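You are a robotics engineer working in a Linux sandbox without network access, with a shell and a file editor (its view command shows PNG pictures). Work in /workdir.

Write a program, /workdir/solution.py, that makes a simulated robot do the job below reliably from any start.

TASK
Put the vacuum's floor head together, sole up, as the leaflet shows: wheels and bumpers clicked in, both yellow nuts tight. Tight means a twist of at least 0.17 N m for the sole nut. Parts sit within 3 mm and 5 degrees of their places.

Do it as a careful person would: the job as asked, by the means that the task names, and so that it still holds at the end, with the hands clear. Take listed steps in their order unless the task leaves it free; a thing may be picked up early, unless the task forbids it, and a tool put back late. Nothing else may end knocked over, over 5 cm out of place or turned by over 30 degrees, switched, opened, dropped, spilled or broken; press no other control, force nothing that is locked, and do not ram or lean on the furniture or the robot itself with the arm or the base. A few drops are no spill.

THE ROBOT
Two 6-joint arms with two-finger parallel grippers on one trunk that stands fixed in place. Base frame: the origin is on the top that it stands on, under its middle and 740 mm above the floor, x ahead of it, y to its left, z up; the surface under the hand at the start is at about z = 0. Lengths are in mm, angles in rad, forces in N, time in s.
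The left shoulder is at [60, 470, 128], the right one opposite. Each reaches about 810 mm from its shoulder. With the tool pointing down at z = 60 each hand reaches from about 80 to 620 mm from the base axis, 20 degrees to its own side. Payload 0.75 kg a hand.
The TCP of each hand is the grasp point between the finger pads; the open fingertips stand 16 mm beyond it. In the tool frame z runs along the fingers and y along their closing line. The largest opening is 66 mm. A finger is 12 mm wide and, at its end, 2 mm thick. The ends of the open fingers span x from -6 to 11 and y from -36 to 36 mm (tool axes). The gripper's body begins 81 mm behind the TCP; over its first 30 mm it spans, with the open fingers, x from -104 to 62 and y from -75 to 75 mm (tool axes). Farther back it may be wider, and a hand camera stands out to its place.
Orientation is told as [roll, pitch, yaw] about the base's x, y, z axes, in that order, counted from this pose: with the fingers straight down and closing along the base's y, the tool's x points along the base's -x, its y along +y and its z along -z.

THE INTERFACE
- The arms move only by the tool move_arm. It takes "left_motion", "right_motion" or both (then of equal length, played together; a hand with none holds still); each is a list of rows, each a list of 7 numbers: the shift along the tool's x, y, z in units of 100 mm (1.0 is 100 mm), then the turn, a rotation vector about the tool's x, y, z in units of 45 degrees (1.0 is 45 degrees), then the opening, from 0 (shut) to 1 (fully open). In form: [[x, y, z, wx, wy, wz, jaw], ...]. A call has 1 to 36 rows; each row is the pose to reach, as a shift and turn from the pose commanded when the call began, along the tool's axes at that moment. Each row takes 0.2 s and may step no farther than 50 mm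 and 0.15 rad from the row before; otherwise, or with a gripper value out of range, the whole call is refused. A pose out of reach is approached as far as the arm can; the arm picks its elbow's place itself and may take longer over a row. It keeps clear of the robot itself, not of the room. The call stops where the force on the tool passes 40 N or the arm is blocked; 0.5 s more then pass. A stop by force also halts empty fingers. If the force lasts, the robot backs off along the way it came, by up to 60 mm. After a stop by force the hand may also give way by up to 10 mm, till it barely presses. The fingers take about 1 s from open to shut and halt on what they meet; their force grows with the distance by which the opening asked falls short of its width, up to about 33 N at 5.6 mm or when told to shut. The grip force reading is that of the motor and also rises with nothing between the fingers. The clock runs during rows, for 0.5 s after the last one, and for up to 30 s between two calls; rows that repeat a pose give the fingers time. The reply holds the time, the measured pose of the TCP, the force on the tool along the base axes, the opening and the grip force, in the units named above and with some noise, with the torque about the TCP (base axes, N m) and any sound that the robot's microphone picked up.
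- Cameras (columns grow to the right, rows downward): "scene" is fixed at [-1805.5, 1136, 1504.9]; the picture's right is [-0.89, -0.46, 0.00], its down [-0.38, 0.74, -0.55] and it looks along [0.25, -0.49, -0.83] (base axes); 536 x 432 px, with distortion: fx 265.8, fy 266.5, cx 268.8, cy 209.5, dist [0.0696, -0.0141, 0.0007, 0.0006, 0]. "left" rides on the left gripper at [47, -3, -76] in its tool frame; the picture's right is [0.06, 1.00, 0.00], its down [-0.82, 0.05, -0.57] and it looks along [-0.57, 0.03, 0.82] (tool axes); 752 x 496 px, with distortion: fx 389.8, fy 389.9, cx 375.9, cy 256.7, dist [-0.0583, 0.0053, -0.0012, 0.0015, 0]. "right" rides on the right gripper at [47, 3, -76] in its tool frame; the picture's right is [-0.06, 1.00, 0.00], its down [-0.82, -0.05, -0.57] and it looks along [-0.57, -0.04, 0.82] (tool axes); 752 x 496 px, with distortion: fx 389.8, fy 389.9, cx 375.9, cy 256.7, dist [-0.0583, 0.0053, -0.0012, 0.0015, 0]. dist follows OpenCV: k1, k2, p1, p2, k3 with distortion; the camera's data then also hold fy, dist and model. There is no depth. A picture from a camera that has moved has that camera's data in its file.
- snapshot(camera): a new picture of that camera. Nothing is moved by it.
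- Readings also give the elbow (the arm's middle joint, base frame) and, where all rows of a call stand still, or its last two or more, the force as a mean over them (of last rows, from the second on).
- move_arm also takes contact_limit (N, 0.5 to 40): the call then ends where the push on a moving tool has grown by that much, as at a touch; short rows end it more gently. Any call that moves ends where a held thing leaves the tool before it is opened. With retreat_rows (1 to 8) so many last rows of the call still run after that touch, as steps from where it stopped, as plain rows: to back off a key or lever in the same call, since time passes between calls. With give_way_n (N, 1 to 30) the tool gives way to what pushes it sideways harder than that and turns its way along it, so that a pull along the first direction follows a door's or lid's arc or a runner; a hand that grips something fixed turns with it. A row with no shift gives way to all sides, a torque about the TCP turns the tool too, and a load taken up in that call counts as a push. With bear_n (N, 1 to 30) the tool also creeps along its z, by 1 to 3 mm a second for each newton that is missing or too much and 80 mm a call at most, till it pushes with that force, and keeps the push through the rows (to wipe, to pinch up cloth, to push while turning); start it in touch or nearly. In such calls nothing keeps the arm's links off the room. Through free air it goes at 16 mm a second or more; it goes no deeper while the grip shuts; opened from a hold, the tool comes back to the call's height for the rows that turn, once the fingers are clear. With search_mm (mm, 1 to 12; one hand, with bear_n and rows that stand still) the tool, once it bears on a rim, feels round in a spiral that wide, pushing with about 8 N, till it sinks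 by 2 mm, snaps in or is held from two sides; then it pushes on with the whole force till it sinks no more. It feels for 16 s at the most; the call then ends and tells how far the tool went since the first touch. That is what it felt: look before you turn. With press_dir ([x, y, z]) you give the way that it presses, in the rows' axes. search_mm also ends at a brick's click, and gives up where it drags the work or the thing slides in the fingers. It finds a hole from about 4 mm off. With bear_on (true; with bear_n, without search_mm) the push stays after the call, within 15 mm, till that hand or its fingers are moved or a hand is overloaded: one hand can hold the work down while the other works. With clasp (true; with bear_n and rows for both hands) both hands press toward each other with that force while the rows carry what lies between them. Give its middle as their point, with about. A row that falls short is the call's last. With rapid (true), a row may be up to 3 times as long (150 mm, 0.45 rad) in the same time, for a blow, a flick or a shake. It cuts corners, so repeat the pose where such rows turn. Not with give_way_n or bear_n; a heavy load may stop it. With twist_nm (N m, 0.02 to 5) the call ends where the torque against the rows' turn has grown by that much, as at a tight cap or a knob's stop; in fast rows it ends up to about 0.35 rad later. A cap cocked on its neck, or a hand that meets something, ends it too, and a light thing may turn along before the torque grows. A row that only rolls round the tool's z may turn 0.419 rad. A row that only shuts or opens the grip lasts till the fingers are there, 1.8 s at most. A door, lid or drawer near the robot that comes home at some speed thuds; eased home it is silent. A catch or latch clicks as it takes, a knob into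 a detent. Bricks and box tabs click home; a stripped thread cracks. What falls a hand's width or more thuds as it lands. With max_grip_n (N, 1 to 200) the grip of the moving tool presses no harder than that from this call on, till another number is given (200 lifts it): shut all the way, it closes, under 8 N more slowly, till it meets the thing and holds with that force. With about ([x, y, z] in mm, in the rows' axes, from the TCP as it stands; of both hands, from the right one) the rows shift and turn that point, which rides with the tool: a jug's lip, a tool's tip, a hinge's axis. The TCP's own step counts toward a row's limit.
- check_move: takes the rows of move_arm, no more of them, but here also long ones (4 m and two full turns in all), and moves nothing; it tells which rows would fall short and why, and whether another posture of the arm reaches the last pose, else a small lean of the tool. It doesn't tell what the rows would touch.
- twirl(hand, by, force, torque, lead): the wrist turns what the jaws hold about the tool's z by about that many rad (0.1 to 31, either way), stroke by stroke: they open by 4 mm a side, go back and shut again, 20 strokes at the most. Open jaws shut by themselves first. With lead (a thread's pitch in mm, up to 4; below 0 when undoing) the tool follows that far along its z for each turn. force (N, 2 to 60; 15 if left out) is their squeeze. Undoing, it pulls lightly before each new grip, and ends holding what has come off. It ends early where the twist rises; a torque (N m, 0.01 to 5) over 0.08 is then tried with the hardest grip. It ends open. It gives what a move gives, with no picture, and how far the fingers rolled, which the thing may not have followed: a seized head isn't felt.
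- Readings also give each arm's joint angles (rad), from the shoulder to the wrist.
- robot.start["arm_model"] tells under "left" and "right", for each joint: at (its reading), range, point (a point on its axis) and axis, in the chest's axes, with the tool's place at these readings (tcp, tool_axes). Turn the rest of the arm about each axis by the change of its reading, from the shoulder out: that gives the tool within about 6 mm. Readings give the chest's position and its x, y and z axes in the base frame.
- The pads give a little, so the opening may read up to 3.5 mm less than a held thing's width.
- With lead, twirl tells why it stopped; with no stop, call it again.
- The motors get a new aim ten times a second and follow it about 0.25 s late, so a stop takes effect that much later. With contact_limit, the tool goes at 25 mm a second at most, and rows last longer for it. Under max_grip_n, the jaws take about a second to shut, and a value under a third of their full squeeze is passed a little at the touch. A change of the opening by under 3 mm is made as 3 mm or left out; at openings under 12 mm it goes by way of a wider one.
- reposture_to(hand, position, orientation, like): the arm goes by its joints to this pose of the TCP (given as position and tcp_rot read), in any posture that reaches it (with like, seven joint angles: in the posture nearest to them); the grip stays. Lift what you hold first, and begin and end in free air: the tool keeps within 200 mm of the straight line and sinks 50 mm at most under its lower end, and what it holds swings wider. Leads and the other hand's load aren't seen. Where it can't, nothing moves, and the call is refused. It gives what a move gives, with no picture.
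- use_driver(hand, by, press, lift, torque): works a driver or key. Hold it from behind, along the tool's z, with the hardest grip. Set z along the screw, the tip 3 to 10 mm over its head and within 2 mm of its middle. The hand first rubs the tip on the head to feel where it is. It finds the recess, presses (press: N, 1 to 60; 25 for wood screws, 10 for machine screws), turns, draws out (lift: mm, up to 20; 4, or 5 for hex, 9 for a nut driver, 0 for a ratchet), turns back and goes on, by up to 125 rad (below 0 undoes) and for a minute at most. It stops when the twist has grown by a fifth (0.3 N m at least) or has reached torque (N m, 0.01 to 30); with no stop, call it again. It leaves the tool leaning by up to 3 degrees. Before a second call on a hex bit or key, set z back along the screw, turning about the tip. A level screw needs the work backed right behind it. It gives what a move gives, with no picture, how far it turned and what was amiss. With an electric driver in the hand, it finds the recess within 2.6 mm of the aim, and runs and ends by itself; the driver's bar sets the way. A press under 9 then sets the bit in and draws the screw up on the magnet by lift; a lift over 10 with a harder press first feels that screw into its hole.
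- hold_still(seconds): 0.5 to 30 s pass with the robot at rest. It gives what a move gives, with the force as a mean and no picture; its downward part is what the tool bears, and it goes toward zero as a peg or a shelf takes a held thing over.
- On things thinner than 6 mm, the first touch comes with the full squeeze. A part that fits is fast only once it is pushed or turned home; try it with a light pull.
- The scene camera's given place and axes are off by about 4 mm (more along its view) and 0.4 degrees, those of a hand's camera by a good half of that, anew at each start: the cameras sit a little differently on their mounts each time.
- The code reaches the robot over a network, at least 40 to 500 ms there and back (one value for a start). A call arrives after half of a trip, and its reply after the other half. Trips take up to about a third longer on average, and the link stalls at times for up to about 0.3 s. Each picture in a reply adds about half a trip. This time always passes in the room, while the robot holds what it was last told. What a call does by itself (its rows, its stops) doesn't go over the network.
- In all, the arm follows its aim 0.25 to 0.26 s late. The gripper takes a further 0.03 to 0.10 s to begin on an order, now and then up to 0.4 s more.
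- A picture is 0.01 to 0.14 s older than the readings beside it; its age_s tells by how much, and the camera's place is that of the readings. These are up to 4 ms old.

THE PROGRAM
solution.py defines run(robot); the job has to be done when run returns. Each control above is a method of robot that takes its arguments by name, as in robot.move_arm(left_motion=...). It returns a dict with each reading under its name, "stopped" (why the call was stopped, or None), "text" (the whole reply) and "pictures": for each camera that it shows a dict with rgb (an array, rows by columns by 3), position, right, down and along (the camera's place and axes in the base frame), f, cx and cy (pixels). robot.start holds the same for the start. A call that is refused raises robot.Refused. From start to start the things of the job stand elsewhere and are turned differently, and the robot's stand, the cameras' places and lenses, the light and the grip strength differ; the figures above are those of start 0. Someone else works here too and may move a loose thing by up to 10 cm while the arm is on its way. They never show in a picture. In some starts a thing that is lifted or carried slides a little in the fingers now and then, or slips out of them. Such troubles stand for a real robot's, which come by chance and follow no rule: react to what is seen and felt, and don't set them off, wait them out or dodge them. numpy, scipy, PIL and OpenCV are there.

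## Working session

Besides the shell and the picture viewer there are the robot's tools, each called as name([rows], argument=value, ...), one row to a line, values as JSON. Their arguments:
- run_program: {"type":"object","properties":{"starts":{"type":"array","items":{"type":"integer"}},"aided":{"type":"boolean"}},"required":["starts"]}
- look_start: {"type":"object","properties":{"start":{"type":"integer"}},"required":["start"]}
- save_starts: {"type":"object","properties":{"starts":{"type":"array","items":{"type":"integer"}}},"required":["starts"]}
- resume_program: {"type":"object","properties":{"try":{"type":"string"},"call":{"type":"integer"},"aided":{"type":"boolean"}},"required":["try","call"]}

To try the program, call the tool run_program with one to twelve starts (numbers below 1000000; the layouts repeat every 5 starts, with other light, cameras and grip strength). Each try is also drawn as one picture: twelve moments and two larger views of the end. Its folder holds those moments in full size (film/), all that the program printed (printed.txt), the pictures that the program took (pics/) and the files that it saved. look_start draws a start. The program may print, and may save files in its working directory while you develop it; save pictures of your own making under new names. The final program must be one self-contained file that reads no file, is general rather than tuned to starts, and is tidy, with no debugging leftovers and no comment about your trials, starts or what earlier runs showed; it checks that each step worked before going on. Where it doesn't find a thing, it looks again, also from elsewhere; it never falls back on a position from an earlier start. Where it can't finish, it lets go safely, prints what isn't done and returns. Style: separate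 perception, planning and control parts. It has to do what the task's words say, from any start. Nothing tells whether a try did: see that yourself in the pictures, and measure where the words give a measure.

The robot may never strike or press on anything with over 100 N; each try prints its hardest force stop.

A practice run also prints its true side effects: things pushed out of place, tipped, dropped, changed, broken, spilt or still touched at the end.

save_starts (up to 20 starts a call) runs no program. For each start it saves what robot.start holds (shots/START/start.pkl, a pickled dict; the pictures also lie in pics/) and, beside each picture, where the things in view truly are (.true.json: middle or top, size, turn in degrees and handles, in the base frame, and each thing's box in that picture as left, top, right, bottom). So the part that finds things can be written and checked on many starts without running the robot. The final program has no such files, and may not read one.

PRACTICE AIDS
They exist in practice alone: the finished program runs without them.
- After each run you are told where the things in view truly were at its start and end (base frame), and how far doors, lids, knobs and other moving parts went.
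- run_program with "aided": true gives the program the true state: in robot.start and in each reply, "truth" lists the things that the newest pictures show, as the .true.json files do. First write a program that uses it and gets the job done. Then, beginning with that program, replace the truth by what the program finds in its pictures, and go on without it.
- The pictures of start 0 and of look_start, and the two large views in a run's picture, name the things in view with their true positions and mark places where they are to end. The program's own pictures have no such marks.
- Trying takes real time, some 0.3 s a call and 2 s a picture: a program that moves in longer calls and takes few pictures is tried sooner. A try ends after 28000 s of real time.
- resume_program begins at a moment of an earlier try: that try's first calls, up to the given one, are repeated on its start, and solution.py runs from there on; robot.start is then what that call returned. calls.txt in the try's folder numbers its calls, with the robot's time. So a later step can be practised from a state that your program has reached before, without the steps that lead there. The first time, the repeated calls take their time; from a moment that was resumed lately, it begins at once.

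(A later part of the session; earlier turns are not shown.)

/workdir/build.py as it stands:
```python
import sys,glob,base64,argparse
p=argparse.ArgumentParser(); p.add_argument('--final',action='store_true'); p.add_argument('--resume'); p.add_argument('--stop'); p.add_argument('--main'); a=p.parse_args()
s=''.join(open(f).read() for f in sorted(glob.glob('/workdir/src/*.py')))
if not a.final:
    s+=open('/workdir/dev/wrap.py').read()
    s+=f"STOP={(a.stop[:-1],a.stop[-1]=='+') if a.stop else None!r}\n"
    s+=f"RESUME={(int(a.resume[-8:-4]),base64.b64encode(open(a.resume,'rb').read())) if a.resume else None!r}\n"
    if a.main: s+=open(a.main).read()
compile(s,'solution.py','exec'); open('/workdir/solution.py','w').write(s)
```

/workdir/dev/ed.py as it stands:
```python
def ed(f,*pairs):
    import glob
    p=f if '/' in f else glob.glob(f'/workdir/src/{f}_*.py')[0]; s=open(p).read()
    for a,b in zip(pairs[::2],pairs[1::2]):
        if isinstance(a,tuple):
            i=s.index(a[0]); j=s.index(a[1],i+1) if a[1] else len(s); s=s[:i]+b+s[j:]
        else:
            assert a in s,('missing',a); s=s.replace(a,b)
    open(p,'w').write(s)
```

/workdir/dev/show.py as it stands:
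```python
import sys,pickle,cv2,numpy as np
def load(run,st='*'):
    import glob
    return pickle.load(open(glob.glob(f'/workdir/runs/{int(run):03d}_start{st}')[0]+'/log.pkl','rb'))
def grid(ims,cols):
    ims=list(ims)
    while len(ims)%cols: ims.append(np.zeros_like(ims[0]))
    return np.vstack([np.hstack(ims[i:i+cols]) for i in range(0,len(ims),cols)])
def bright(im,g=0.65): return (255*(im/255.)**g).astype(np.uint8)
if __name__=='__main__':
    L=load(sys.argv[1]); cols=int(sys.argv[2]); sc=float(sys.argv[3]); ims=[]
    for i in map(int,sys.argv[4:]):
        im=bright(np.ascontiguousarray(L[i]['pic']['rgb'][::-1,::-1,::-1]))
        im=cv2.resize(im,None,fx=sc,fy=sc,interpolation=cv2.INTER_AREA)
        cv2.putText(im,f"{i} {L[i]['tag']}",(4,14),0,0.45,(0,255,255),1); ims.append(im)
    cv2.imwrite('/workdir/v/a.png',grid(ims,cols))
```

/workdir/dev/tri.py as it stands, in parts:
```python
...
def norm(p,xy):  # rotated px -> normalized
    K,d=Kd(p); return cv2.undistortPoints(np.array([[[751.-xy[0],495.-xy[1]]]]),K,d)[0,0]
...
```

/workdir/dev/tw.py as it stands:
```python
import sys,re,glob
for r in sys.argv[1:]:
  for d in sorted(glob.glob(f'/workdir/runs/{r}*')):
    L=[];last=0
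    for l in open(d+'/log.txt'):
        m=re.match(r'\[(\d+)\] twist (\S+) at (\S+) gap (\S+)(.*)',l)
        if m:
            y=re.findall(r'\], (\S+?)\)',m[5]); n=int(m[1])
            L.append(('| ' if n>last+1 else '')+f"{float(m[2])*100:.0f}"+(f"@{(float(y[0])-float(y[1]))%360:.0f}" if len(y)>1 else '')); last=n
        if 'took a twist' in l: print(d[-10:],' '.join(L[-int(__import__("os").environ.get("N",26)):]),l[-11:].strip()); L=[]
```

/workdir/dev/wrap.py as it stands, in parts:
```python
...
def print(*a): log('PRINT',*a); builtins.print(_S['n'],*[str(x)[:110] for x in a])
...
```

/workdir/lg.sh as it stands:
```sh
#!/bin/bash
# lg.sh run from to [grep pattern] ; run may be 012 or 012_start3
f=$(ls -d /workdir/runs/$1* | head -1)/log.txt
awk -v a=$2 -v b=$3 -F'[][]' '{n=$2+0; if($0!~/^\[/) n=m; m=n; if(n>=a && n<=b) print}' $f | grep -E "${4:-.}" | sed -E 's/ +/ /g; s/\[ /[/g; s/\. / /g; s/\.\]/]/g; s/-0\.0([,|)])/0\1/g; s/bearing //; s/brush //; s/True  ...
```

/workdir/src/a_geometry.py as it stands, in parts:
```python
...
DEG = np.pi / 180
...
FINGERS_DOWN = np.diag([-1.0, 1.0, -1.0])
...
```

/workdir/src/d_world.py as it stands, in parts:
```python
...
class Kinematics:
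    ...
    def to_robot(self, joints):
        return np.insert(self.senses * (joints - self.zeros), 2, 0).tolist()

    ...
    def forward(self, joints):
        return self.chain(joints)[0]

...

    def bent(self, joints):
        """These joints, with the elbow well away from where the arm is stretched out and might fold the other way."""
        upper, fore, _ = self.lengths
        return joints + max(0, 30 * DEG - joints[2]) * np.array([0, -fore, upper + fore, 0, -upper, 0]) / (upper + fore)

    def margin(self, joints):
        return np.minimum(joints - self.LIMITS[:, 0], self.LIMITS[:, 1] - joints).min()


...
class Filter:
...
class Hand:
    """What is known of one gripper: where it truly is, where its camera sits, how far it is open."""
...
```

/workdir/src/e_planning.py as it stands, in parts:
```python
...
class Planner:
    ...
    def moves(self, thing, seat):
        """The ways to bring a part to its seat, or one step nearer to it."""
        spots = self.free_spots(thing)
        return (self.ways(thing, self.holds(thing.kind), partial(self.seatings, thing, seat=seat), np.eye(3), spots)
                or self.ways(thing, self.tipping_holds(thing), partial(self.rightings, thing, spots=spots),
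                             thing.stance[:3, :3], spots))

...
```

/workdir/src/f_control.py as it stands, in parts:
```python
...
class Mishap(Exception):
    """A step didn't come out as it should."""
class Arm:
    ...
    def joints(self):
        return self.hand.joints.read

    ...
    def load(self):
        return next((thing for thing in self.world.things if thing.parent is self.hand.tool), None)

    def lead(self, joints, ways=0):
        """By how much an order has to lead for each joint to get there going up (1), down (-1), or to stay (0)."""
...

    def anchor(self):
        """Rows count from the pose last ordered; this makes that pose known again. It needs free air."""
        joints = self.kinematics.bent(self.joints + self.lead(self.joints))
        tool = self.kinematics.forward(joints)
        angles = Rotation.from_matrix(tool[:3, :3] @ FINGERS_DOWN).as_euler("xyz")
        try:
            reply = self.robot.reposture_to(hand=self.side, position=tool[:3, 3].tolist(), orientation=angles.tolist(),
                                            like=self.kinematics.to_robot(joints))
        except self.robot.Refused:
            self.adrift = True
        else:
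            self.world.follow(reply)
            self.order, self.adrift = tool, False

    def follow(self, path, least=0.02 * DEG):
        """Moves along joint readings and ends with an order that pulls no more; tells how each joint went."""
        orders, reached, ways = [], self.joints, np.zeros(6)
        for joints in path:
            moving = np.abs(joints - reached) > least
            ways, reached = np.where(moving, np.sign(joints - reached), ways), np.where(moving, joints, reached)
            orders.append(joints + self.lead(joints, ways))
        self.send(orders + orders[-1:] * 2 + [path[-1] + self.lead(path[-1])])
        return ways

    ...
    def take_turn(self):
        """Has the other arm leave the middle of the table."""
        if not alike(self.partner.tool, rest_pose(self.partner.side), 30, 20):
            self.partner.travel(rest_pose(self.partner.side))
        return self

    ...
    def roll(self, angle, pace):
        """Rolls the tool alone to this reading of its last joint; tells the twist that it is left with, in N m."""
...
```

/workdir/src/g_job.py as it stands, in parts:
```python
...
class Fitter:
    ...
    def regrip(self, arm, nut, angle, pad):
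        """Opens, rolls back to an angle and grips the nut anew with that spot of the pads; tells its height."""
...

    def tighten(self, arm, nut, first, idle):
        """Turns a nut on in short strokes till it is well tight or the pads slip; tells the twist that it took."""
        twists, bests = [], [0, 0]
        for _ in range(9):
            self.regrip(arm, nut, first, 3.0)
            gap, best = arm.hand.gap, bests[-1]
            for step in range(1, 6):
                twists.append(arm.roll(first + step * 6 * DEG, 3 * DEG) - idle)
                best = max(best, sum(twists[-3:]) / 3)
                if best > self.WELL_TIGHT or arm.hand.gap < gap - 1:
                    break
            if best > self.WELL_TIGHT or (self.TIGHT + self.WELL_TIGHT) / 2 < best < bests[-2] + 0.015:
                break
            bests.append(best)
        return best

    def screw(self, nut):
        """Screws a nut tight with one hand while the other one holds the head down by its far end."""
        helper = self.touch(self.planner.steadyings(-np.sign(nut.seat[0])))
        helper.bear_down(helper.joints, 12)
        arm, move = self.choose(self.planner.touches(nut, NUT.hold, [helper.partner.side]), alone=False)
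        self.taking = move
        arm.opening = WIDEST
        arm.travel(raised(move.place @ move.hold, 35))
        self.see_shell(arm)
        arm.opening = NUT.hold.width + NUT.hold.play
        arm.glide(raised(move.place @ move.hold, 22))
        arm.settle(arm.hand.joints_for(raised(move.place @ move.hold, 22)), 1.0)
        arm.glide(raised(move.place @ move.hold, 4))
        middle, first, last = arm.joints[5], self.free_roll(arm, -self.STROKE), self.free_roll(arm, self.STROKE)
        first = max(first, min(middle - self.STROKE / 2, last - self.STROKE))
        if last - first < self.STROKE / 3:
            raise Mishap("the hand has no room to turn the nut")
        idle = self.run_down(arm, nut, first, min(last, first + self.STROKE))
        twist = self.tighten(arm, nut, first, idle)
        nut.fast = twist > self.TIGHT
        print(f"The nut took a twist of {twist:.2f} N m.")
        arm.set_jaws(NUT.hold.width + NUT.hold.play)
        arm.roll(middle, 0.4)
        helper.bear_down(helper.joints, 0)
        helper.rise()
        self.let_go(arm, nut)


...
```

```bash
cd /workdir && cp -r src src_031; N=60 python3 dev/tw.py 031_start39 031_start37; cat > dev/moved.py <<'E'
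import sys,glob,pickle,numpy as np
for d in sorted(glob.glob(f'/workdir/runs/{sys.argv[1]}*')):
    last={}
    for f in sorted(glob.glob(d+'/v*.pkl')):
        c=pickle.load(open(f,'rb'))
        for t in c['truth'] or []:
            if any(k in t['name'] for k in ('leaflet','tray','towel','shirt')):
                p=np.array(t['centre'])
                if t['name'] in last and np.linalg.norm(p-last[t['name']][1])>2.5: print(d[-11:],t['name'],last[t['name']],c['n'],p)
                last[t['name']]=(c['n'],p)
E
python3 dev/moved.py 031; python3 dev/moved.py 029; python3 dev/moved.py 027;  python3 dev/moved.py 025
```

```text
31_start39 | 5@310 | 10@354 9@39 12@84 | 7@128 5@173 7@217 | 7@350 | 2@125 | 3@259 | 6@33 | 9@167 | 6@302 | 12@76 | 9@211 | -0@346 | 9@30 11@75 10@120 | 7@165 6@210 9@255 | 10@298 7@343 8@28 | 9@72 6@118 12@162 | 11@206 21@237 | 25@241 28@247 26@248 25@249 21@249 | 27@250 29@253 35@258 31@261 29@261 | 19@261 20@262 26@262 29@262 30@263 | 23@263 21@263 21@263 32@264 31@264 0.24 N m.
31_start39 9@299 | 9@344 10@29 10@74 | 8@118 9@164 14@208 | 14@253 15@298 5@343 | 8@28 11@73 12@117 | 17@160 28@196 | 16@196 28@196 30@198 30@202 26@202 | 26@202 16@202 22@203 29@203 29@203 | 27@204 23@204 20@204 30@204 28@205 | 23@204 19@204 12@204 27@205 27@205 | 23@205 22@205 18@206 23@206 29@206 | 22@206 24@207 14@207 22@207 29@207 | 26@207 21@208 18@208 23@208 27@208 | 24@208 25@209 21@209 16@209 29@209 | 29@210 22@210 19@210 15@210 24@210 0.20 N m.
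31_start37 | -1@286 | 13@330 13@14 10@59 | 3@105 12@149 9@194 | 2@328 | 8@102 | 6@237 | 9@11 | 3@145 | 9@279 | 2@54 | 8@189 | 7@322 | 7@97 | 8@141 13@186 6@232 | 1@276 3@321 6@6 | 5@50 8@95 12@140 | 20@182 | 22@186 27@191 29@196 29@200 29@206 | 32@210 29@212 26@213 23@213 16@213 | 36@216 39@221 37@226 0.30 N m.
31_start37 | 8@181 | 9@317 | 4@91 | 2@226 | 2@1 | 4@136 | 6@270 | 9@315 11@0 7@45 | 9@89 3@135 3@180 | 5@225 15@270 | 11@274 8@280 9@286 9@293 10@299 | 6@304 10@310 8@316 10@322 11@328 | 10@334 12@340 8@346 11@352 12@358 | 5@4 1@11 9@17 11@22 10@29 | 11@34 14@40 12@46 12@52 9@58 | 9@64 8@70 10@76 10@82 12@88 | 6@93 12@99 13@105 13@111 14@117 | 16@122 14@128 18@134 16@141 22@146 | 23@152 23@158 25@164 26@169 30@175 0.22 N m.
031_start43 folded teal t-shirt (524, array([ 372., -454., -290.])) 524 [ 380. -452. -310.]
031_start43 folded teal t-shirt (524, array([ 380., -452., -310.])) 757 [ 372. -454. -290.]
031_start43 folded teal t-shirt (760, array([ 372., -454., -290.])) 760 [ 380. -452. -310.]
031_start45 folded teal t-shirt (435, array([ 372., -454., -290.])) 435 [ 380. -452. -310.]
031_start45 folded teal t-shirt (435, array([ 380., -452., -310.])) 438 [ 372. -454. -290.]
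031_start45 folded teal t-shirt (438, array([ 372., -454., -290.])) 438 [ 380. -452. -310.]
031_start45 folded teal t-shirt (438, array([ 380., -452., -310.])) 683 [ 372. -454. -290.]
031_start45 folded teal t-shirt (683, array([ 372., -454., -290.])) 683 [ 380. -452. -310.]
031_start45 folded teal t-shirt (683, array([ 380., -452., -310.])) 686 [ 372. -454. -290.]
031_start45 folded teal t-shirt (686, array([ 372., -454., -290.])) 686 [ 380. -452. -310.]
029_start38 folded teal t-shirt (430, array([ 372., -454., -290.])) 430 [ 380. -452. -310.]
029_start38 folded teal t-shirt (430, array([ 380., -452., -310.])) 451 [ 372. -454. -290.]
029_start38 folded teal t-shirt (454, array([ 372., -454., -290.])) 454 [ 380. -452. -310.]
029_start38 folded teal t-shirt (454, array([ 380., -452., -310.])) 666 [ 372. -454. -290.]
029_start41 folded teal t-shirt (731, array([ 372., -454., -290.])) 731 [ 380. -452. -310.]
029_start41 folded teal t-shirt (731, array([ 380., -452., -310.])) 754 [ 372. -454. -290.]
027_start26 sole plate tray (576, array([ 140., -246.,   11.])) 597 [ 144. -246.   11.]
027_start30 sole plate tray (597, array([ 164., -271.,   11.])) 618 [ 163. -265.   11.]
027_start32 folded teal t-shirt (735, array([ 372., -454., -290.])) 735 [ 380. -452. -310.]
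027_start32 folded teal t-shirt (735, array([ 380., -452., -310.])) 738 [ 372. -454. -290.]
027_start32 folded teal t-shirt (738, array([ 372., -454., -290.])) 738 [ 380. -452. -310.]
025_start12 folded teal t-shirt (341, array([ 372., -454., -290.])) 341 [ 380. -452. -310.]
025_start12 folded teal t-shirt (341, array([ 380., -452., -310.])) 344 [ 372. -454. -290.]
025_start12 folded teal t-shirt (572, array([ 372., -454., -290.])) 572 [ 380. -452. -310.]
025_start12 folded teal t-shirt (572, array([ 380., -452., -310.])) 575 [ 372. -454. -290.]
025_start12 folded teal t-shirt (575, array([ 372., -454., -290.])) 575 [ 380. -452. -310.]
025_start16 folded teal t-shirt (547, array([ 372., -454., -290.])) 547 [ 380. -452. -310.]
025_start17 folded teal t-shirt (344, array([ 372., -454., -290.])) 344 [ 380. -452. -310.]
025_start17 folded teal t-shirt (344, array([ 380., -452., -310.])) 347 [ 372. -454. -290.]
025_start17 folded teal t-shirt (347, array([ 372., -454., -290.])) 347 [ 380. -452. -310.]
025_start17 folded teal t-shirt (347, array([ 380., -452., -310.])) 550 [ 372. -454. -290.]
025_start17 folded teal t-shirt (550, array([ 372., -454., -290.])) 550 [ 380. -452. -310.]
025_start17 folded teal t-shirt (550, array([ 380., -452., -310.])) 553 [ 372. -454. -290.]
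025_start17 folded teal t-shirt (553, array([ 372., -454., -290.])) 553 [ 380. -452. -310.]
025_start18 folded teal t-shirt (328, array([ 372., -454., -290.])) 328 [ 380. -452. -310.]
025_start18 folded teal t-shirt (328, array([ 380., -452., -310.])) 525 [ 372. -454. -290.]
025_start18 folded teal t-shirt (528, array([ 372., -454., -290.])) 528 [ 380. -452. -310.]
```

```bash
cd /workdir && sed -i "s/'towel','shirt'/'towel','orange'/" dev/moved.py; python3 - <<'E'
import glob,pickle,numpy as np
last=None
for f in sorted(glob.glob('/workdir/runs/031_start34/v*.pkl')):
    c=pickle.load(open(f,'rb'))
    for t in c['truth'] or []:
        if 'leaflet' in t['name']:
            k=(t['centre'],t['yaw'])
            if k!=last: print(c['n'],k,'prev seen',locals().get('pn'))
            last=k; pn=c['n']
E
./lg.sh 031_start34 0 14 '' 150
```

```text
34 ([447.0, 53.0, 133.0], -84.0) prev seen None
[1] repo l 0 t=1 [283.8 212.8 300.2] F [-1 1 -4] Tz -0.06 gap 65.9 0.0 
[3] move l 12 t=5 [230.3 320.9 172.8] F [3 -0 2] Tz -0.03 gap 65.9 0.1 
[4] repo r 0 t=6 [288.5 6.2 199.7] F [-1 -2 2] Tz -0.02 gap 65.9 0.1 
[6] move r 9 t=9 [171.9 38.7 200.7] F [6 16 12] Tz -0.08 gap 65.9 0.1 
[7] repo r 0 t=10 [161.8 40.4 201.4] F [5 13 8] Tz -0.12 gap 65.9 0.0 
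[9] move r 21 t=16 [220.4 31.2 133.3] F [-2 -6 -2] Tz 0.06 gap 65.9 0.0 stops so far: 1 | stopped in row 21 (right hand): the arm was blocked; the com
[10] repo r 0 t=17 [220.4 31.2 142.2] F [5 18 10] Tz -0.03 gap 65.9 0.2 stops so far: 1
[12] move r 16 t=21 [245.3 22 131.9] F [5 14 8] Tz 0.05 gap 65.9 0.0 stops so far: 1
[13] repo r 0 t=23 [249.9 20.4 132.7] F [2 9 5] Tz -0.01 gap 65.9 0.0 stops so far: 1
```

```bash
cd /workdir && ./lg.sh 031_start34 9 36 'move|repo|check|REF' 330; python3 - <<'E'
import pickle,numpy as np
np.set_printoptions(precision=1,suppress=True,linewidth=150)
for m in pickle.load(open('/workdir/runs/031_start34/moves.pkl','rb'))[:12]:
    print(m['n'],m['side'],np.degrees(m['before']),np.degrees(m['orders'][-1]),np.degrees(m['after']))
s=pickle.load(open('/workdir/shots/34/start.pkl','rb')); print(s['right_joint angles'],s['arm_model']['right']['range'])
E
```

```text
[9] move r 21 t=16 [220.4 31.2 133.3] F [-2 -6 -2] Tz 0.06 gap 65.9 0.0 stops so far: 1 | stopped in row 21 (right hand): the arm was blocked; the commanded pose is now the measured one
[10] repo r 0 t=17 [220.4 31.2 142.2] F [5 18 10] Tz -0.03 gap 65.9 0.2 stops so far: 1
[12] move r 16 t=21 [245.3 22 131.9] F [5 14 8] Tz 0.05 gap 65.9 0.0 stops so far: 1
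[13] repo r 0 t=23 [249.9 20.4 132.7] F [2 9 5] Tz -0.01 gap 65.9 0.0 stops so far: 1
[15] move r 17 t=28 [273.5 5.1 189.8] F [-4 -11 -6] Tz -0.08 gap 65.9 0.1 stops so far: 2 | stopped in row 17 (right hand): the arm was blocked; the commanded pose is now the measured one
[16] repo r 0 t=29 [283 -0.4 199 ] F [5 16 11] Tz 0.13 gap 65.9 0.0 stops so far: 2
[18] move r 22 t=35 [320.7 -17.5 177 ] F [-4 -5 -2] Tz 0.1 gap 65.9 0.0 stops so far: 3 | stopped in row 22 (right hand): the arm was blocked; the commanded pose is now the measured one
[19] repo r 0 t=37 [310.6 -13.4 188 ] F [10 14 12] Tz -0.16 gap 65.9 0.0 stops so far: 3
[21] move r 34 t=45 [255.4 12 196.5] F [4 10 5] Tz 0.12 gap 65.9 0.1 stops so far: 4 | stopped in row 34 (right hand): the arm was blocked; the commanded pose is now the measured one
[22] repo r 0 t=46 [266.1 4.9 208 ] F [5 17 12] Tz 0.19 gap 65.9 0.1 stops so far: 4
[24] move r 26 t=53 [436.4 -109.6 200.4] F [-10 -9 -6] Tz 0.04 gap 65.9 0.0 stops so far: 5 | stopped in row 26 (right hand): the arm was blocked (hand on something outside); the commanded pose is now the measured one
[25] repo r 0 t=55 [435.6 -110.3 208.2] F [13 12 12] Tz -0.03 gap 65.9 0.1 stops so far: 5
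[27] move r 22 t=60 [388.2 -70.3 223.1] F [-7 -10 -7] Tz 0.04 gap 65.9 0.1 stops so far: 6 | stopped in row 22 (right hand): the arm was blocked; the commanded pose is now the measured one
[28] repo r 0 t=62 [386.9 -71.6 231 ] F [10 12 12] Tz 0.05 gap 65.9 0.1 stops so far: 6
[30] move r 20 t=67 [232.3 -319.2 169.3] F [8 6 4] Tz 0.04 gap 65.9 0.1 stops so far: 6
[31] repo l 0 t=68 [229.5 321 172.8] F [5 -3 2] Tz -0.05 gap 65.9 0.0 stops so far: 6
[33] move l 24 t=73 [214.5 60.3 110.3] F [0 1 -1] Tz 0.06 gap 65.9 0.1 stops so far: 6
[36] move l 17 t=87 [148.9 271.7 191.1] F [-0 2 -3] Tz -0.01 gap 65.9 0.0 stops so far: 6
3 left [-49.    9.7  66.7   0.  104.3 -48.9] [-41.4 -13.5 113.3   0.   79.1   3.6] [-41.  -13.2 113.4  -0.2  79.6   4.1]
6 right [ 64.3  68.5 -10.5   0.1 125.   64.3] [72.5 32.8 57.  14.3 93.  72.7] [ 72.5  68.5  -9.4  16.7 126.6  81.2]
12 right [ 72.2  74.3  -9.4   0.1 126.6 -26.2] [ 73.8  27.4  78.3 -10.5  71.8 -93. ] [  72.9   75.7   -9.5  -11.8  126.6 -101.2]
30 right [ 50.8  64.3  -8.8  -0.7 126.6   5. ] [ 41.4 -13.5 113.3   0.   79.2  -3.6] [ 41.4 -12.4 113.4  -0.2  79.   -3.8]
33 left [-41.3 -13.2 113.4  -0.1  79.7   4. ] [-73.8  27.4  78.3  10.5  71.8  93. ] [-73.9  28.6  78.8  10.5  71.8  92.8]
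36 left [-73.9  28.6  78.8  10.5  71.8  92.8] [-72.4   0.1 100.8   7.5 102.   17.5] [-72.4   0.4 101.4   7.3 101.8  17.7]
39 left [-72.4   0.4 101.4   7.3 101.8  17.7] [-45.1  -6.7 115.3 -13.9  85.  -39.7] [-45.2  -6.2 115.8 -13.9  84.9 -39.6]
42 left [-45.2  -6.2 115.8 -13.9  84.9 -39.6] [-86.7 -20.5 124.7  18.1  75.8  88.3] [-86.9 -20.  124.8  18.   76.   88.4]
45 left [-86.9 -20.  124.8  18.   76.   88.4] [-69.1  32.9  57.3 -17.6  91.9 -71.9] [-69.2  34.5  57.5 -17.6  91.9 -71.9]
50 left [-69.2  34.5  57.5 -17.6  91.9 -71.9] [-93.6 -12.6 133.   -4.   58.2 -14.1] [-93.5 -12.5 133.3  -4.   58.3 -14. ]
52 left [-93.5 -12.5 133.3  -4.   58.3 -14. ] [-93.8 -11.2 134.9  -3.6  54.5 -15.9] [-93.5 -11.  135.2  -3.7  54.8 -15.5]
53 left [-93.5 -11.  135.2  -3.7  54.8 -15.5] [-93.8  -7.6 137.3  -3.6  48.5 -15.9] [-93.9  -7.2 137.4  -3.6  48.7 -15.9]
[1.124, 0.927, 0.0, 0.188, 0.002, 2.08, 1.122] [[-3.05433, 3.05433], [-1.81514, 1.22173], [0.0, 0.0], [0.03491, 3.10669], [-3.05433, 3.05433], [-1.8326, 2.19911], [-3.05433, 3.05433]]
```

```bash
cd /workdir && cat > dev/elbow.py <<'E'

def MAIN(job):
    a=job.arms['right']; k=a.kinematics; r=a.robot
    def go(q):
        t=k.forward(q); an=Rotation.from_matrix(t[:3,:3]@FINGERS_DOWN).as_euler('xyz')
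        try: rep=r.reposture_to(hand='right',position=t[:3,3].tolist(),orientation=an.tolist(),like=k.to_robot(q))
        except r.Refused as e: print('refused',e); return
        job.world.follow(rep); print((q/DEG).round(1),(a.joints/DEG).round(1),rep['time'],rep['stopped'])
    q0=a.joints.copy(); print(q0/DEG); d=np.array([0,-.5,1,0,-.5,0])*DEG
    go(q0+80*d); go(q0+20*d); go(q0+5*d); go(q0-5*d); go(q0+15*d); go(q0+30*d); go(q0+45*d); go(q0+60*d); go(q0+80*d)
E
python3 build.py --main dev/elbow.py
```

```text
(no output)
```

run_program(starts=[34], aided=true)

```text
start 34: the program ran to its end; ended at 13 s after 9 calls; force stops 0; side effects: none; picture: runs/032_start34/film.png
truly, at the start (base frame, mm): floor head shell middle [205.0, 9.0, 18.0], turned -81.0 degrees; brush roll middle [146.0, 236.0, 26.0], turned 5.0 degrees; sole plate middle [124.0, -244.0, 19.0], turned 3.0 degrees; rubber bumper middle [249.0, 325.0, 16.0], turned -85.0 degrees; floor head leaflet middle [440.0, 55.0, 133.0], turned -86.0 degrees; brush roll tray middle [142.0, 281.0, 15.0], turned -85.0 degrees; sole plate tray middle [125.0, -263.0, 11.0], turned -87.0 degrees; yellow tea towel middle [454.0, 401.0, 28.0], its own corners [[438.0, 371.0, 1.0], [396.0, 317.0, 8.0], [480.0, 339.0, 1.0], [473.0, 569.0, 1.0]], 21% lying open; orange t-shirt middle [424.0, -354.0, 35.0], its own corners (two of the hem, then the upper outer ends) [[322.0, -374.0, 2.0], [415.0, -390.0, 2.0], [498.0, -423.0, 3.0], [388.0, -259.0, 1.0]], the middle of its top edge [527.0, -322.0, 9.0], 23% lying open
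truly, at the end (base frame, mm): floor head shell middle [205.0, 9.0, 18.0], turned -81.0 degrees; brush roll middle [146.0, 236.0, 26.0], turned 5.0 degrees; sole plate middle [124.0, -244.0, 19.0], turned 3.0 degrees; rubber bumper middle [249.0, 325.0, 16.0], turned -85.0 degrees; floor head leaflet middle [440.0, 55.0, 133.0], turned -86.0 degrees; brush roll tray middle [142.0, 281.0, 15.0], turned -85.0 degrees; sole plate tray middle [125.0, -263.0, 11.0], turned -87.0 degrees; yellow tea towel middle [454.0, 401.0, 28.0], its own corners [[438.0, 371.0, 1.0], [396.0, 317.0, 8.0], [480.0, 339.0, 1.0], [473.0, 569.0, 1.0]], 21% lying open; orange t-shirt middle [424.0, -354.0, 35.0], its own corners (two of the hem, then the upper outer ends) [[322.0, -374.0, 2.0], [415.0, -390.0, 2.0], [498.0, -423.0, 3.0], [388.0, -259.0, 1.0]], the middle of its top edge [527.0, -322.0, 9.0], 23% lying open
0 [ 64.4   64.29  -0.41   0.05 119.11  64.31]
1 [64.4 24.3 79.6  0.1 79.1 64.3] [ 64.3  69.8 -10.1   0.1 124.8  64.3] 2.8 None
2 [ 64.4  54.3  19.6   0.1 109.1  64.3] [ 64.4  69.9 -10.    0.1 125.   64.3] 4.8 None
3 [ 64.4  61.8   4.6   0.1 116.6  64.3] [ 64.4  70.6  -7.7   0.1 122.7  64.3] 5.9 None
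4 [ 64.4  66.8  -5.4   0.1 121.6  64.3] [ 64.4  69.9  -5.9   0.1 121.9  64.3] 7.0 None
5 [ 64.4  56.8  14.6   0.1 111.6  64.3] [ 64.4  69.4  -9.3   0.1 124.   64.3] 8.2 None
6 [ 64.4  49.3  29.6   0.1 104.1  64.3] [ 64.4  69.7  -9.4   0.1 125.6  64.3] 9.3 None
7 [64.4 41.8 44.6  0.1 96.6 64.3] [ 64.4  69.8  -9.5   0.1 125.6  64.3] 10.5 None
8 [64.4 34.3 59.6  0.1 89.1 64.3] [ 64.4  69.8  -9.5   0.1 125.6  64.3] 11.6 None
9 [64.4 24.3 79.6  0.1 79.1 64.3] [ 64.4  69.8  -9.5   0.1 125.8  64.3] 12.9 None
```

```bash
cd /workdir && cat > dev/elbow.py <<'E'

def MAIN(job):
    a=job.arms['right'].take_turn(); k=a.kinematics; r=a.robot
    def go(q):
        t=k.forward(q); an=Rotation.from_matrix(t[:3,:3]@FINGERS_DOWN).as_euler('xyz')
        try: rep=r.reposture_to(hand='right',position=t[:3,3].tolist(),orientation=an.tolist(),like=k.to_robot(q))
        except r.Refused as e: print('refused',e); return
        job.world.follow(rep); print((q/DEG).round(1)[[1,2,4]],(a.joints/DEG).round(1)[[1,2,4]],rep['stopped'])
    d=np.array([0,-.5,1,0,-.5,0])*DEG; q0=a.joints-a.joints[2]/DEG*d; s=np.eye(6)[1]*DEG
    go(q0+30*d)
    for up,e in ((15,0),(15,2),(8,0),(8,4)):
        print('try',up,e)
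        go(q0-up*s+e*d); go(q0+e*d); go(q0+30*d)
        print('undo')
        go(q0); go(q0-20*s); go(q0+30*d)
E
python3 build.py --main dev/elbow.py
```

```text
(no output)
```

run_program(starts=[34], aided=true)

```text
start 34: the program ran to its end; ended at 37 s after 28 calls; force stops 0; side effects: none; picture: runs/033_start34/film.png
truly, at the start (base frame, mm): floor head shell middle [205.0, 9.0, 18.0], turned -81.0 degrees; brush roll middle [146.0, 236.0, 26.0], turned 5.0 degrees; sole plate middle [124.0, -244.0, 19.0], turned 3.0 degrees; rubber bumper middle [249.0, 325.0, 16.0], turned -85.0 degrees; floor head leaflet middle [440.0, 55.0, 133.0], turned -86.0 degrees; brush roll tray middle [142.0, 281.0, 15.0], turned -85.0 degrees; sole plate tray middle [125.0, -263.0, 11.0], turned -87.0 degrees; yellow tea towel middle [454.0, 401.0, 28.0], its own corners [[438.0, 371.0, 1.0], [396.0, 317.0, 8.0], [480.0, 339.0, 1.0], [473.0, 569.0, 1.0]], 21% lying open; orange t-shirt middle [424.0, -354.0, 35.0], its own corners (two of the hem, then the upper outer ends) [[322.0, -374.0, 2.0], [415.0, -390.0, 2.0], [498.0, -423.0, 3.0], [388.0, -259.0, 1.0]], the middle of its top edge [527.0, -322.0, 9.0], 23% lying open
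truly, at the end (base frame, mm): floor head shell middle [205.0, 9.0, 18.0], turned -81.0 degrees; brush roll middle [146.0, 236.0, 26.0], turned 5.0 degrees; sole plate middle [124.0, -244.0, 19.0], turned 3.0 degrees; rubber bumper middle [249.0, 325.0, 16.0], turned -85.0 degrees; floor head leaflet middle [440.0, 55.0, 133.0], turned -86.0 degrees; brush roll tray middle [142.0, 281.0, 15.0], turned -85.0 degrees; yellow tea towel middle [454.0, 401.0, 28.0], its own corners [[438.0, 371.0, 1.0], [396.0, 317.0, 8.0], [480.0, 339.0, 1.0], [473.0, 569.0, 1.0]], 21% lying open; sole plate tray middle [125.0, -263.0, 11.0], turned -87.0 degrees; orange t-shirt middle [424.0, -354.0, 35.0], its own corners (two of the hem, then the upper outer ends) [[322.0, -374.0, 2.0], [415.0, -390.0, 2.0], [498.0, -423.0, 3.0], [388.0, -259.0, 1.0]], the middle of its top edge [527.0, -322.0, 9.0], 23% lying open
4 [ 49.6  30.  104.1] [ 70.2 -10.6 126.6] None
4 try 15 0
5 [ 49.6   0.  119.1] [ 52.3  -1.2 119.5] None
6 [ 64.6   0.  119.1] [ 62.5   4.9 116.5] None
7 [ 49.6  30.  104.1] [ 52.6  29.7 104.5] None
7 undo
8 [ 64.6   0.  119.1] [ 62.7   5.7 116.5] None
9 [ 44.6   0.  119.1] [ 46.9   0.1 119.5] None
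10 [ 49.6  30.  104.1] [ 50.1  29.8 104.4] None
10 try 15 2
11 [ 48.6   2.  118.1] [ 49.2   2.9 118.3] None
12 [ 63.6   2.  118.1] [ 63.6   3.5 117.4] None
13 [ 49.6  30.  104.1] [ 52.7  29.2 104.5] None
13 undo
14 [ 64.6   0.  119.1] [ 62.5   6.  116.3] None
15 [ 44.6   0.  119.1] [ 47.    0.4 119.4] None
16 [ 49.6  30.  104.1] [ 49.9  30.1 104.1] None
16 try 8 0
17 [ 56.6   0.  119.1] [ 55.4   4.5 117.2] None
18 [ 64.6   0.  119.1] [ 62.9   5.1 116.6] None
19 [ 49.6  30.  104.1] [ 52.6  29.1 104.6] None
19 undo
20 [ 64.6   0.  119.1] [ 62.7   5.6 116.4] None
21 [ 44.6   0.  119.1] [ 45.3   2.7 117.7] None
22 [ 49.6  30.  104.1] [ 49.9  29.5 104.1] None
22 try 8 4
23 [ 54.6   4.  117.1] [ 54.1   6.8 116.1] None
24 [ 62.6   4.  117.1] [ 62.9   4.7 116.9] None
25 [ 49.6  30.  104.1] [ 52.6  29.2 104.5] None
25 undo
26 [ 64.6   0.  119.1] [ 62.7   5.7 116.4] None
27 [ 44.6   0.  119.1] [ 46.5   0.7 119.1] None
28 [ 49.6  30.  104.1] [ 50.1  29.6 104.4] None
```

```bash
cd /workdir && cat > /tmp/e.py <<'E'
exec(open('dev/ed.py').read())
ed('d',('    def bent(self, joints):','    def margin('),'''    def bent(self, joints, elbow):
        """Joints with this angle at the elbow that point the arm and the tool the same way as the given ones."""
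        upper, fore, _ = self.lengths
        shares = np.array([0, -fore, upper + fore, 0, -upper, 0]) / (upper + fore)
        return np.minimum(joints + (elbow - joints[2]) * shares, self.LIMITS[:, 1])

''')
ed('f',('    def anchor(self):','    def follow(self, path'),'''    def reposture(self, joints):
        tool = self.kinematics.forward(joints)
        angles = Rotation.from_matrix(tool[:3, :3] @ FINGERS_DOWN).as_euler("xyz")
        self.world.follow(self.robot.reposture_to(hand=self.side, position=tool[:3, 3].tolist(),
                                                  orientation=angles.tolist(), like=self.kinematics.to_robot(joints)))
        self.order = tool

    def anchor(self):
        """Rows count from the pose last ordered; this makes that pose known again. It needs free air.

        An arm that is stretched out may fold either way; a swing up and down makes it fold the usual way."""
        joints, self.adrift = self.joints + self.lead(self.joints), True
        straight, bent = (self.kinematics.bent(joints, elbow) for elbow in (0, max(joints[2], 30 * DEG)))
        with suppress(self.robot.Refused):
            for swing in (15, 20, 25):
                if self.joints[2] < 3 * DEG:
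                    self.reposture(straight - swing * DEG * np.eye(6)[1])
                    self.reposture(straight)
                self.reposture(bent)
                if self.joints[2] > 15 * DEG:
                    self.adrift = False
                    return
        if self.joints[2] < 0:
            raise Mishap(f"the {self.side} elbow is folded the wrong way")

''')
E
python3 /tmp/e.py
```

```text
(no output)
```

save_starts(starts=[1004,1009,1014,1019,1024,1029,1034,1039,1003,1008,1013,1018,1023,1028,1000,1001,1002,1005,1006,1007])

```text
shots/1004: start.pkl, pics/000_scene.true.json, pics/000_right.true.json, pics/000_left.true.json
shots/1009: start.pkl, pics/000_scene.true.json, pics/000_right.true.json, pics/000_left.true.json
shots/1014: start.pkl, pics/000_scene.true.json, pics/000_right.true.json, pics/000_left.true.json
shots/1019: start.pkl, pics/000_scene.true.json, pics/000_right.true.json, pics/000_left.true.json
shots/1024: start.pkl, pics/000_scene.true.json, pics/000_right.true.json, pics/000_left.true.json
shots/1029: start.pkl, pics/000_scene.true.json, pics/000_right.true.json, pics/000_left.true.json
shots/1034: start.pkl, pics/000_scene.true.json, pics/000_right.true.json, pics/000_left.true.json
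shots/1039: start.pkl, pics/000_scene.true.json, pics/000_right.true.json, pics/000_left.true.json
shots/1003: start.pkl, pics/000_scene.true.json, pics/000_right.true.json, pics/000_left.true.json
shots/1008: start.pkl, pics/000_scene.true.json, pics/000_right.true.json, pics/000_left.true.json
shots/1013: start.pkl, pics/000_scene.true.json, pics/000_right.true.json, pics/000_left.true.json
shots/1018: start.pkl, pics/000_scene.true.json, pics/000_right.true.json, pics/000_left.true.json
shots/1023: start.pkl, pics/000_scene.true.json, pics/000_right.true.json, pics/000_left.true.json
shots/1028: start.pkl, pics/000_scene.true.json, pics/000_right.true.json, pics/000_left.true.json
shots/1000: start.pkl, pics/000_scene.true.json, pics/000_right.true.json, pics/000_left.true.json
shots/1001: start.pkl, pics/000_scene.true.json, pics/000_right.true.json, pics/000_left.true.json
shots/1002: start.pkl, pics/000_scene.true.json, pics/000_right.true.json, pics/000_left.true.json
shots/1005: start.pkl, pics/000_scene.true.json, pics/000_right.true.json, pics/000_left.true.json
shots/1006: start.pkl, pics/000_scene.true.json, pics/000_right.true.json, pics/000_left.true.json
shots/1007: start.pkl, pics/000_scene.true.json, pics/000_right.true.json, pics/000_left.true.json
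```

save_starts(starts=[1040,1041,1042,1043,1044,1045,1046,1047,1048,1049,1050,1051,1052,1053,1054,1055,1056,1057,1058,1059])

```text
shots/1040: start.pkl, pics/000_scene.true.json, pics/000_right.true.json, pics/000_left.true.json
shots/1041: start.pkl, pics/000_scene.true.json, pics/000_right.true.json, pics/000_left.true.json
shots/1042: start.pkl, pics/000_scene.true.json, pics/000_right.true.json, pics/000_left.true.json
shots/1043: start.pkl, pics/000_scene.true.json, pics/000_right.true.json, pics/000_left.true.json
shots/1044: start.pkl, pics/000_scene.true.json, pics/000_right.true.json, pics/000_left.true.json
shots/1045: start.pkl, pics/000_scene.true.json, pics/000_right.true.json, pics/000_left.true.json
shots/1046: start.pkl, pics/000_scene.true.json, pics/000_right.true.json, pics/000_left.true.json
shots/1047: start.pkl, pics/000_scene.true.json, pics/000_right.true.json, pics/000_left.true.json
shots/1048: start.pkl, pics/000_scene.true.json, pics/000_right.true.json, pics/000_left.true.json
shots/1049: start.pkl, pics/000_scene.true.json, pics/000_right.true.json, pics/000_left.true.json
shots/1050: start.pkl, pics/000_scene.true.json, pics/000_right.true.json, pics/000_left.true.json
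shots/1051: start.pkl, pics/000_scene.true.json, pics/000_right.true.json, pics/000_left.true.json
shots/1052: start.pkl, pics/000_scene.true.json, pics/000_right.true.json, pics/000_left.true.json
shots/1053: start.pkl, pics/000_scene.true.json, pics/000_right.true.json, pics/000_left.true.json
shots/1054: start.pkl, pics/000_scene.true.json, pics/000_right.true.json, pics/000_left.true.json
shots/1055: start.pkl, pics/000_scene.true.json, pics/000_right.true.json, pics/000_left.true.json
shots/1056: start.pkl, pics/000_scene.true.json, pics/000_right.true.json, pics/000_left.true.json
shots/1057: start.pkl, pics/000_scene.true.json, pics/000_right.true.json, pics/000_left.true.json
shots/1058: start.pkl, pics/000_scene.true.json, pics/000_right.true.json, pics/000_left.true.json
shots/1059: start.pkl, pics/000_scene.true.json, pics/000_right.true.json, pics/000_left.true.json
```

```bash
cd /workdir && cat > /tmp/a.py <<'E'
exec(open('/workdir/dev/lib.py').read())
R=[]
for d in sorted(glob.glob('shots/*/start.pkl')):
    s=pickle.load(open(d,'rb'))
    l,r=(Hand(side,s,Filter()) for side in ('left','right'))
    R.append((r.joints.read[2]/DEG,d.split('/')[1],r.joints.read/DEG,s['right_position'],l.joints.read[2]/DEG,s['left_position'],l.gap,r.gap))
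R.sort(key=lambda r:r[0])
for r in R[:7]+R[-2:]: print(*r[1:])
for i in (3,4,5,6,7): a=np.array([r[i] for r in R]); print(a.min(0),a.max(0))
E
python3 /tmp/a.py; grep -c "stopped" runs/02[5-9]*/log.txt runs/031*/log.txt | grep -v ':0'
```

```text
34 [ 64.4   64.29  -0.41   0.05 119.11  64.31] [291.2, 12.0, 192.8] 66.68332149147128 [284.0, 212.7, 300.1] 65.9 65.9
1058 [ 64.24  57.88   7.73   0.05 115.16  64.23] [290.0, 7.2, 215.1] 76.39127274974447 [274.7, 316.6, 323.6] 66.0 66.0
1048 [ 56.31  56.49  10.43  -0.04 113.83  56.15] [353.2, -30.9, 214.6] 75.16990982018909 [342.5, 360.6, 299.1] 65.9 65.9
1023 [ 56.31  56.39  10.72   0.07 113.83  56.22] [353.0, -30.9, 214.6] 86.59391763069546 [346.6, 362.5, 243.9] 65.9 65.9
3 [ 62.71  51.2   11.3    0.06 118.34  62.73] [289.6, -24.0, 258.5] 79.77991086583133 [364.4, 350.5, 256.6] 65.9 65.9
1028 [ 64.12  55.74  11.65   0.07 113.2   64.03] [290.1, 4.6, 215.0] 84.50367990829967 [309.5, 358.1, 282.1] 66.0 66.0
1043 [ 56.21  55.85  11.69   0.07 113.3   56.11] [353.2, -31.8, 215.3] 78.13742381403023 [340.4, 409.3, 299.8] 66.0 66.0
1001 [ 0.1   7.34 87.88 -0.1  85.38  0.06] [396.1, -469.9, 204.6] 89.1698854428096 [330.4, 343.6, 238.2] 66.0 66.0
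1056 [ 0.09  7.33 87.9  -0.12 85.37  0.05] [395.9, -470.1, 204.5] 83.96561074662381 [333.8, 341.1, 260.3] 66.0 66.0
[ 286.5 -470.1  192.8] [396.1  12.  258.5]
62.27690199995517 89.48839539206332
[271.6 205.6 216.4] [444.1 457.2 345.9]
65.9 66.1
65.9 66.1
runs/025_start14/log.txt:2
runs/026_start25/log.txt:2
runs/026_start29/log.txt:12
runs/027_start29/log.txt:2
runs/027_start30/log.txt:2
runs/031_start34/log.txt:6
```

```bash
cd /workdir && cat > /tmp/e.py <<'E'
exec(open('dev/ed.py').read())
ed('g',('    def tighten(self','    def screw('),'''    def tighten(self, arm, nut, first, idle):
        """Turns a nut on in short strokes till it is well tight or the pads slip; tells the twist that it took."""
        twists, bests = [], [0, 0]
        for stroke in range(12):
            self.regrip(arm, nut, first, 3.0)
            gap, best = arm.hand.gap, bests[-1]
            for step in range(1, 6):
                twists.append(arm.roll(first + step * 6 * DEG, 3 * DEG) - idle)
                best = max(best, sum(twists[-3:]) / 3)
                if best > self.WELL_TIGHT or arm.hand.gap < gap - 1:
                    break
            slips = (self.TIGHT + self.WELL_TIGHT) / 2 < best < bests[-2] + 0.015
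            runs_free = stroke > 2 and best < self.TIGHT / 2
            if best > self.WELL_TIGHT or slips or runs_free:
                break
            bests.append(best)
        return best

''')
E
python3 /tmp/e.py; awk 'length>120 {print FILENAME":"FNR": "$0}' src/*.py; python3 build.py --stop 'bearing block+'
```

```text
(no output)
```

run_program(starts=[34,28], aided=true)

```text
start 34: the program ran to its end; ended at 165 s after 73 calls; force stops 0; side effects: none; picture: runs/036_start34/film.png
truly, at the start (base frame, mm): floor head shell middle [205.0, 9.0, 18.0], turned -81.0 degrees; brush roll middle [146.0, 236.0, 26.0], turned 5.0 degrees; sole plate middle [124.0, -244.0, 19.0], turned 3.0 degrees; rubber bumper middle [249.0, 325.0, 16.0], turned -85.0 degrees; floor head leaflet middle [440.0, 55.0, 133.0], turned -86.0 degrees; brush roll tray middle [142.0, 281.0, 15.0], turned -85.0 degrees; sole plate tray middle [125.0, -263.0, 11.0], turned -87.0 degrees; yellow tea towel middle [454.0, 401.0, 28.0], its own corners [[438.0, 371.0, 1.0], [396.0, 317.0, 8.0], [480.0, 339.0, 1.0], [473.0, 569.0, 1.0]], 21% lying open; orange t-shirt middle [424.0, -354.0, 35.0], its own corners (two of the hem, then the upper outer ends) [[322.0, -374.0, 2.0], [415.0, -390.0, 2.0], [498.0, -423.0, 3.0], [388.0, -259.0, 1.0]], the middle of its top edge [527.0, -322.0, 9.0], 23% lying open
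truly, at the end (base frame, mm): floor head shell middle [205.0, 10.0, 18.0], turned -81.0 degrees; bearing block middle [152.0, 110.0, 19.0], turned -81.0 degrees; brush roll middle [146.0, 236.0, 26.0], turned 5.0 degrees; sole plate middle [124.0, -244.0, 19.0], turned 3.0 degrees; sole nut middle [188.0, -328.0, 11.0], turned 93.0 degrees; rubber bumper middle [249.0, 325.0, 16.0], turned -85.0 degrees; brush roll tray middle [142.0, 281.0, 15.0], turned -85.0 degrees; sole plate tray middle [125.0, -263.0, 11.0], turned -87.0 degrees; orange t-shirt middle [424.0, -354.0, 35.0], its own corners (two of the hem, then the upper outer ends) [[322.0, -374.0, 2.0], [415.0, -390.0, 2.0], [498.0, -423.0, 3.0], [388.0, -259.0, 1.0]], the middle of its top edge [527.0, -322.0, 9.0], 23% lying open; floor head leaflet middle [440.0, 55.0, 133.0], turned -86.0 degrees; yellow tea towel middle [454.0, 401.0, 28.0], its own corners [[438.0, 371.0, 1.0], [396.0, 317.0, 8.0], [480.0, 339.0, 1.0], [473.0, 569.0, 1.0]], 21% lying open; roller tray middle [363.0, 117.0, -314.0], turned -90.0 degrees

start 28: the program ran to its end; ended at 180 s after 69 calls; force stops 0; side effects: none; picture: runs/036_start28/film.png
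truly, at the start (base frame, mm): floor head shell middle [206.0, 28.0, 18.0], turned -103.0 degrees; brush roll middle [127.0, 235.0, 26.0], turned -1.0 degrees; sole plate middle [157.0, -241.0, 19.0], turned -7.0 degrees; rubber bumper middle [239.0, 312.0, 16.0], turned -91.0 degrees; floor head leaflet middle [447.0, 3.0, 133.0], turned -87.0 degrees; yellow tea towel middle [454.0, 401.0, 28.0], its own corners [[438.0, 371.0, 1.0], [396.0, 317.0, 8.0], [480.0, 339.0, 1.0], [473.0, 569.0, 1.0]], 21% lying open; brush roll tray middle [129.0, 280.0, 15.0], turned -91.0 degrees; sole plate tray middle [155.0, -260.0, 11.0], turned -97.0 degrees; orange t-shirt middle [424.0, -354.0, 35.0], its own corners (two of the hem, then the upper outer ends) [[322.0, -374.0, 2.0], [415.0, -390.0, 2.0], [498.0, -423.0, 3.0], [388.0, -259.0, 1.0]], the middle of its top edge [527.0, -322.0, 9.0], 23% lying open
truly, at the end (base frame, mm): floor head shell middle [206.0, 30.0, 18.0], turned -103.0 degrees; bearing block middle [196.0, 143.0, 19.0], turned -103.0 degrees; brush roll middle [127.0, 235.0, 26.0], turned -1.0 degrees; sole plate middle [157.0, -241.0, 19.0], turned -7.0 degrees; sole nut middle [205.0, -335.0, 11.0], turned 83.0 degrees; rubber bumper middle [239.0, 312.0, 16.0], turned -91.0 degrees; brush roll tray middle [129.0, 280.0, 15.0], turned -91.0 degrees; sole plate tray middle [155.0, -260.0, 11.0], turned -97.0 degrees; orange t-shirt middle [424.0, -354.0, 35.0], its own corners (two of the hem, then the upper outer ends) [[322.0, -374.0, 2.0], [415.0, -390.0, 2.0], [498.0, -423.0, 3.0], [388.0, -259.0, 1.0]], the middle of its top edge [527.0, -322.0, 9.0], 23% lying open; floor head leaflet middle [447.0, 3.0, 133.0], turned -87.0 degrees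; yellow tea towel middle [454.0, 401.0, 28.0], its own corners [[438.0, 371.0, 1.0], [396.0, 317.0, 8.0], [480.0, 339.0, 1.0], [473.0, 569.0, 1.0]], 21% lying open; roller tray middle [363.0, 117.0, -314.0], turned -90.0 degrees
```

```bash
cd /workdir && ./lg.sh 036_start34 0 14 'move|repo|REF' 120; grep -c -E "stopped|REFUSED" runs/036*/log.txt; python3 build.py --final; cp -r src src_037; wc -l solution.py; grep -n -i -E "truth|open\(|pickle|debug|trial|start [0-9]" solution.py; tail -30 solution.py
```

```text
[1] repo l 0 t=1 [283.8 212.8 300.2] F [-1 1 -4] Tz -0.06 gap 65.9 0.0 
[3] move l 12 t=4 [230 321.3 172.4] F [5 -3 3] Tz -0.04 gap 65.9 0.1 
[4] repo r 0 t=6 [276.7 -16.1 319.6] F [0 1 -6] Tz -0.03 gap 65.9 0.0 
[5] repo r 0 t=7 [291 10.8 201.2] F [-5 -12 -3] Tz 0.0 gap 65.9 0.1 
[6] repo r 0 t=8 [282.6 -5.4 167.8] F [9 17 2] Tz 0.0 gap 65.9 0.0 
[8] move r 9 t=11 [149.3 -19 178.9] F [3 7 2] Tz 0.07 gap 65.9 0.2 
[11] move r 21 t=24 [189 -64.5 110.5] F [-0 -5 -3] Tz 0.01 gap 65.9 0.0 
[14] move r 15 t=29 [212.4 -49.2 110.3] F [1 2 -0] Tz -0.03 gap 65.9 0.1 
runs/036_start28/log.txt:0
runs/036_start34/log.txt:0
2067 solution.py
        """Puts back what is still in a hand, looks the work over and takes both hands out of the way."""
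        with suppress(Mishap):
            self.free_hands()
        self.put_back()
        for arm in self.arms.values():
            self.scout.look(arm.side, Scout.SHELL_VIEWS[0])
            with suppress(Mishap):
                arm.travel(rest_pose(arm.side))

    def work(self):
        if self.world.shell is None:
            self.scout.survey()
        for kind, seat in self.open_steps():
            if self.world.shell is None or not self.fill(kind, seat):
                break

    def build(self):
        try:
            self.work()
        except Exception as error:
            print(f"Giving up after an unforeseen fault: {error!r}")
        self.leave()
        undone = ", ".join(kind.name for kind, _ in self.open_steps())
        print(f"Not in place or not fast: {undone}." if undone else "The floor head is put together.")
        if self.world.cracked:
            print("Something was heard to crack.")


def run(robot):
    Assembly(robot).build()
```

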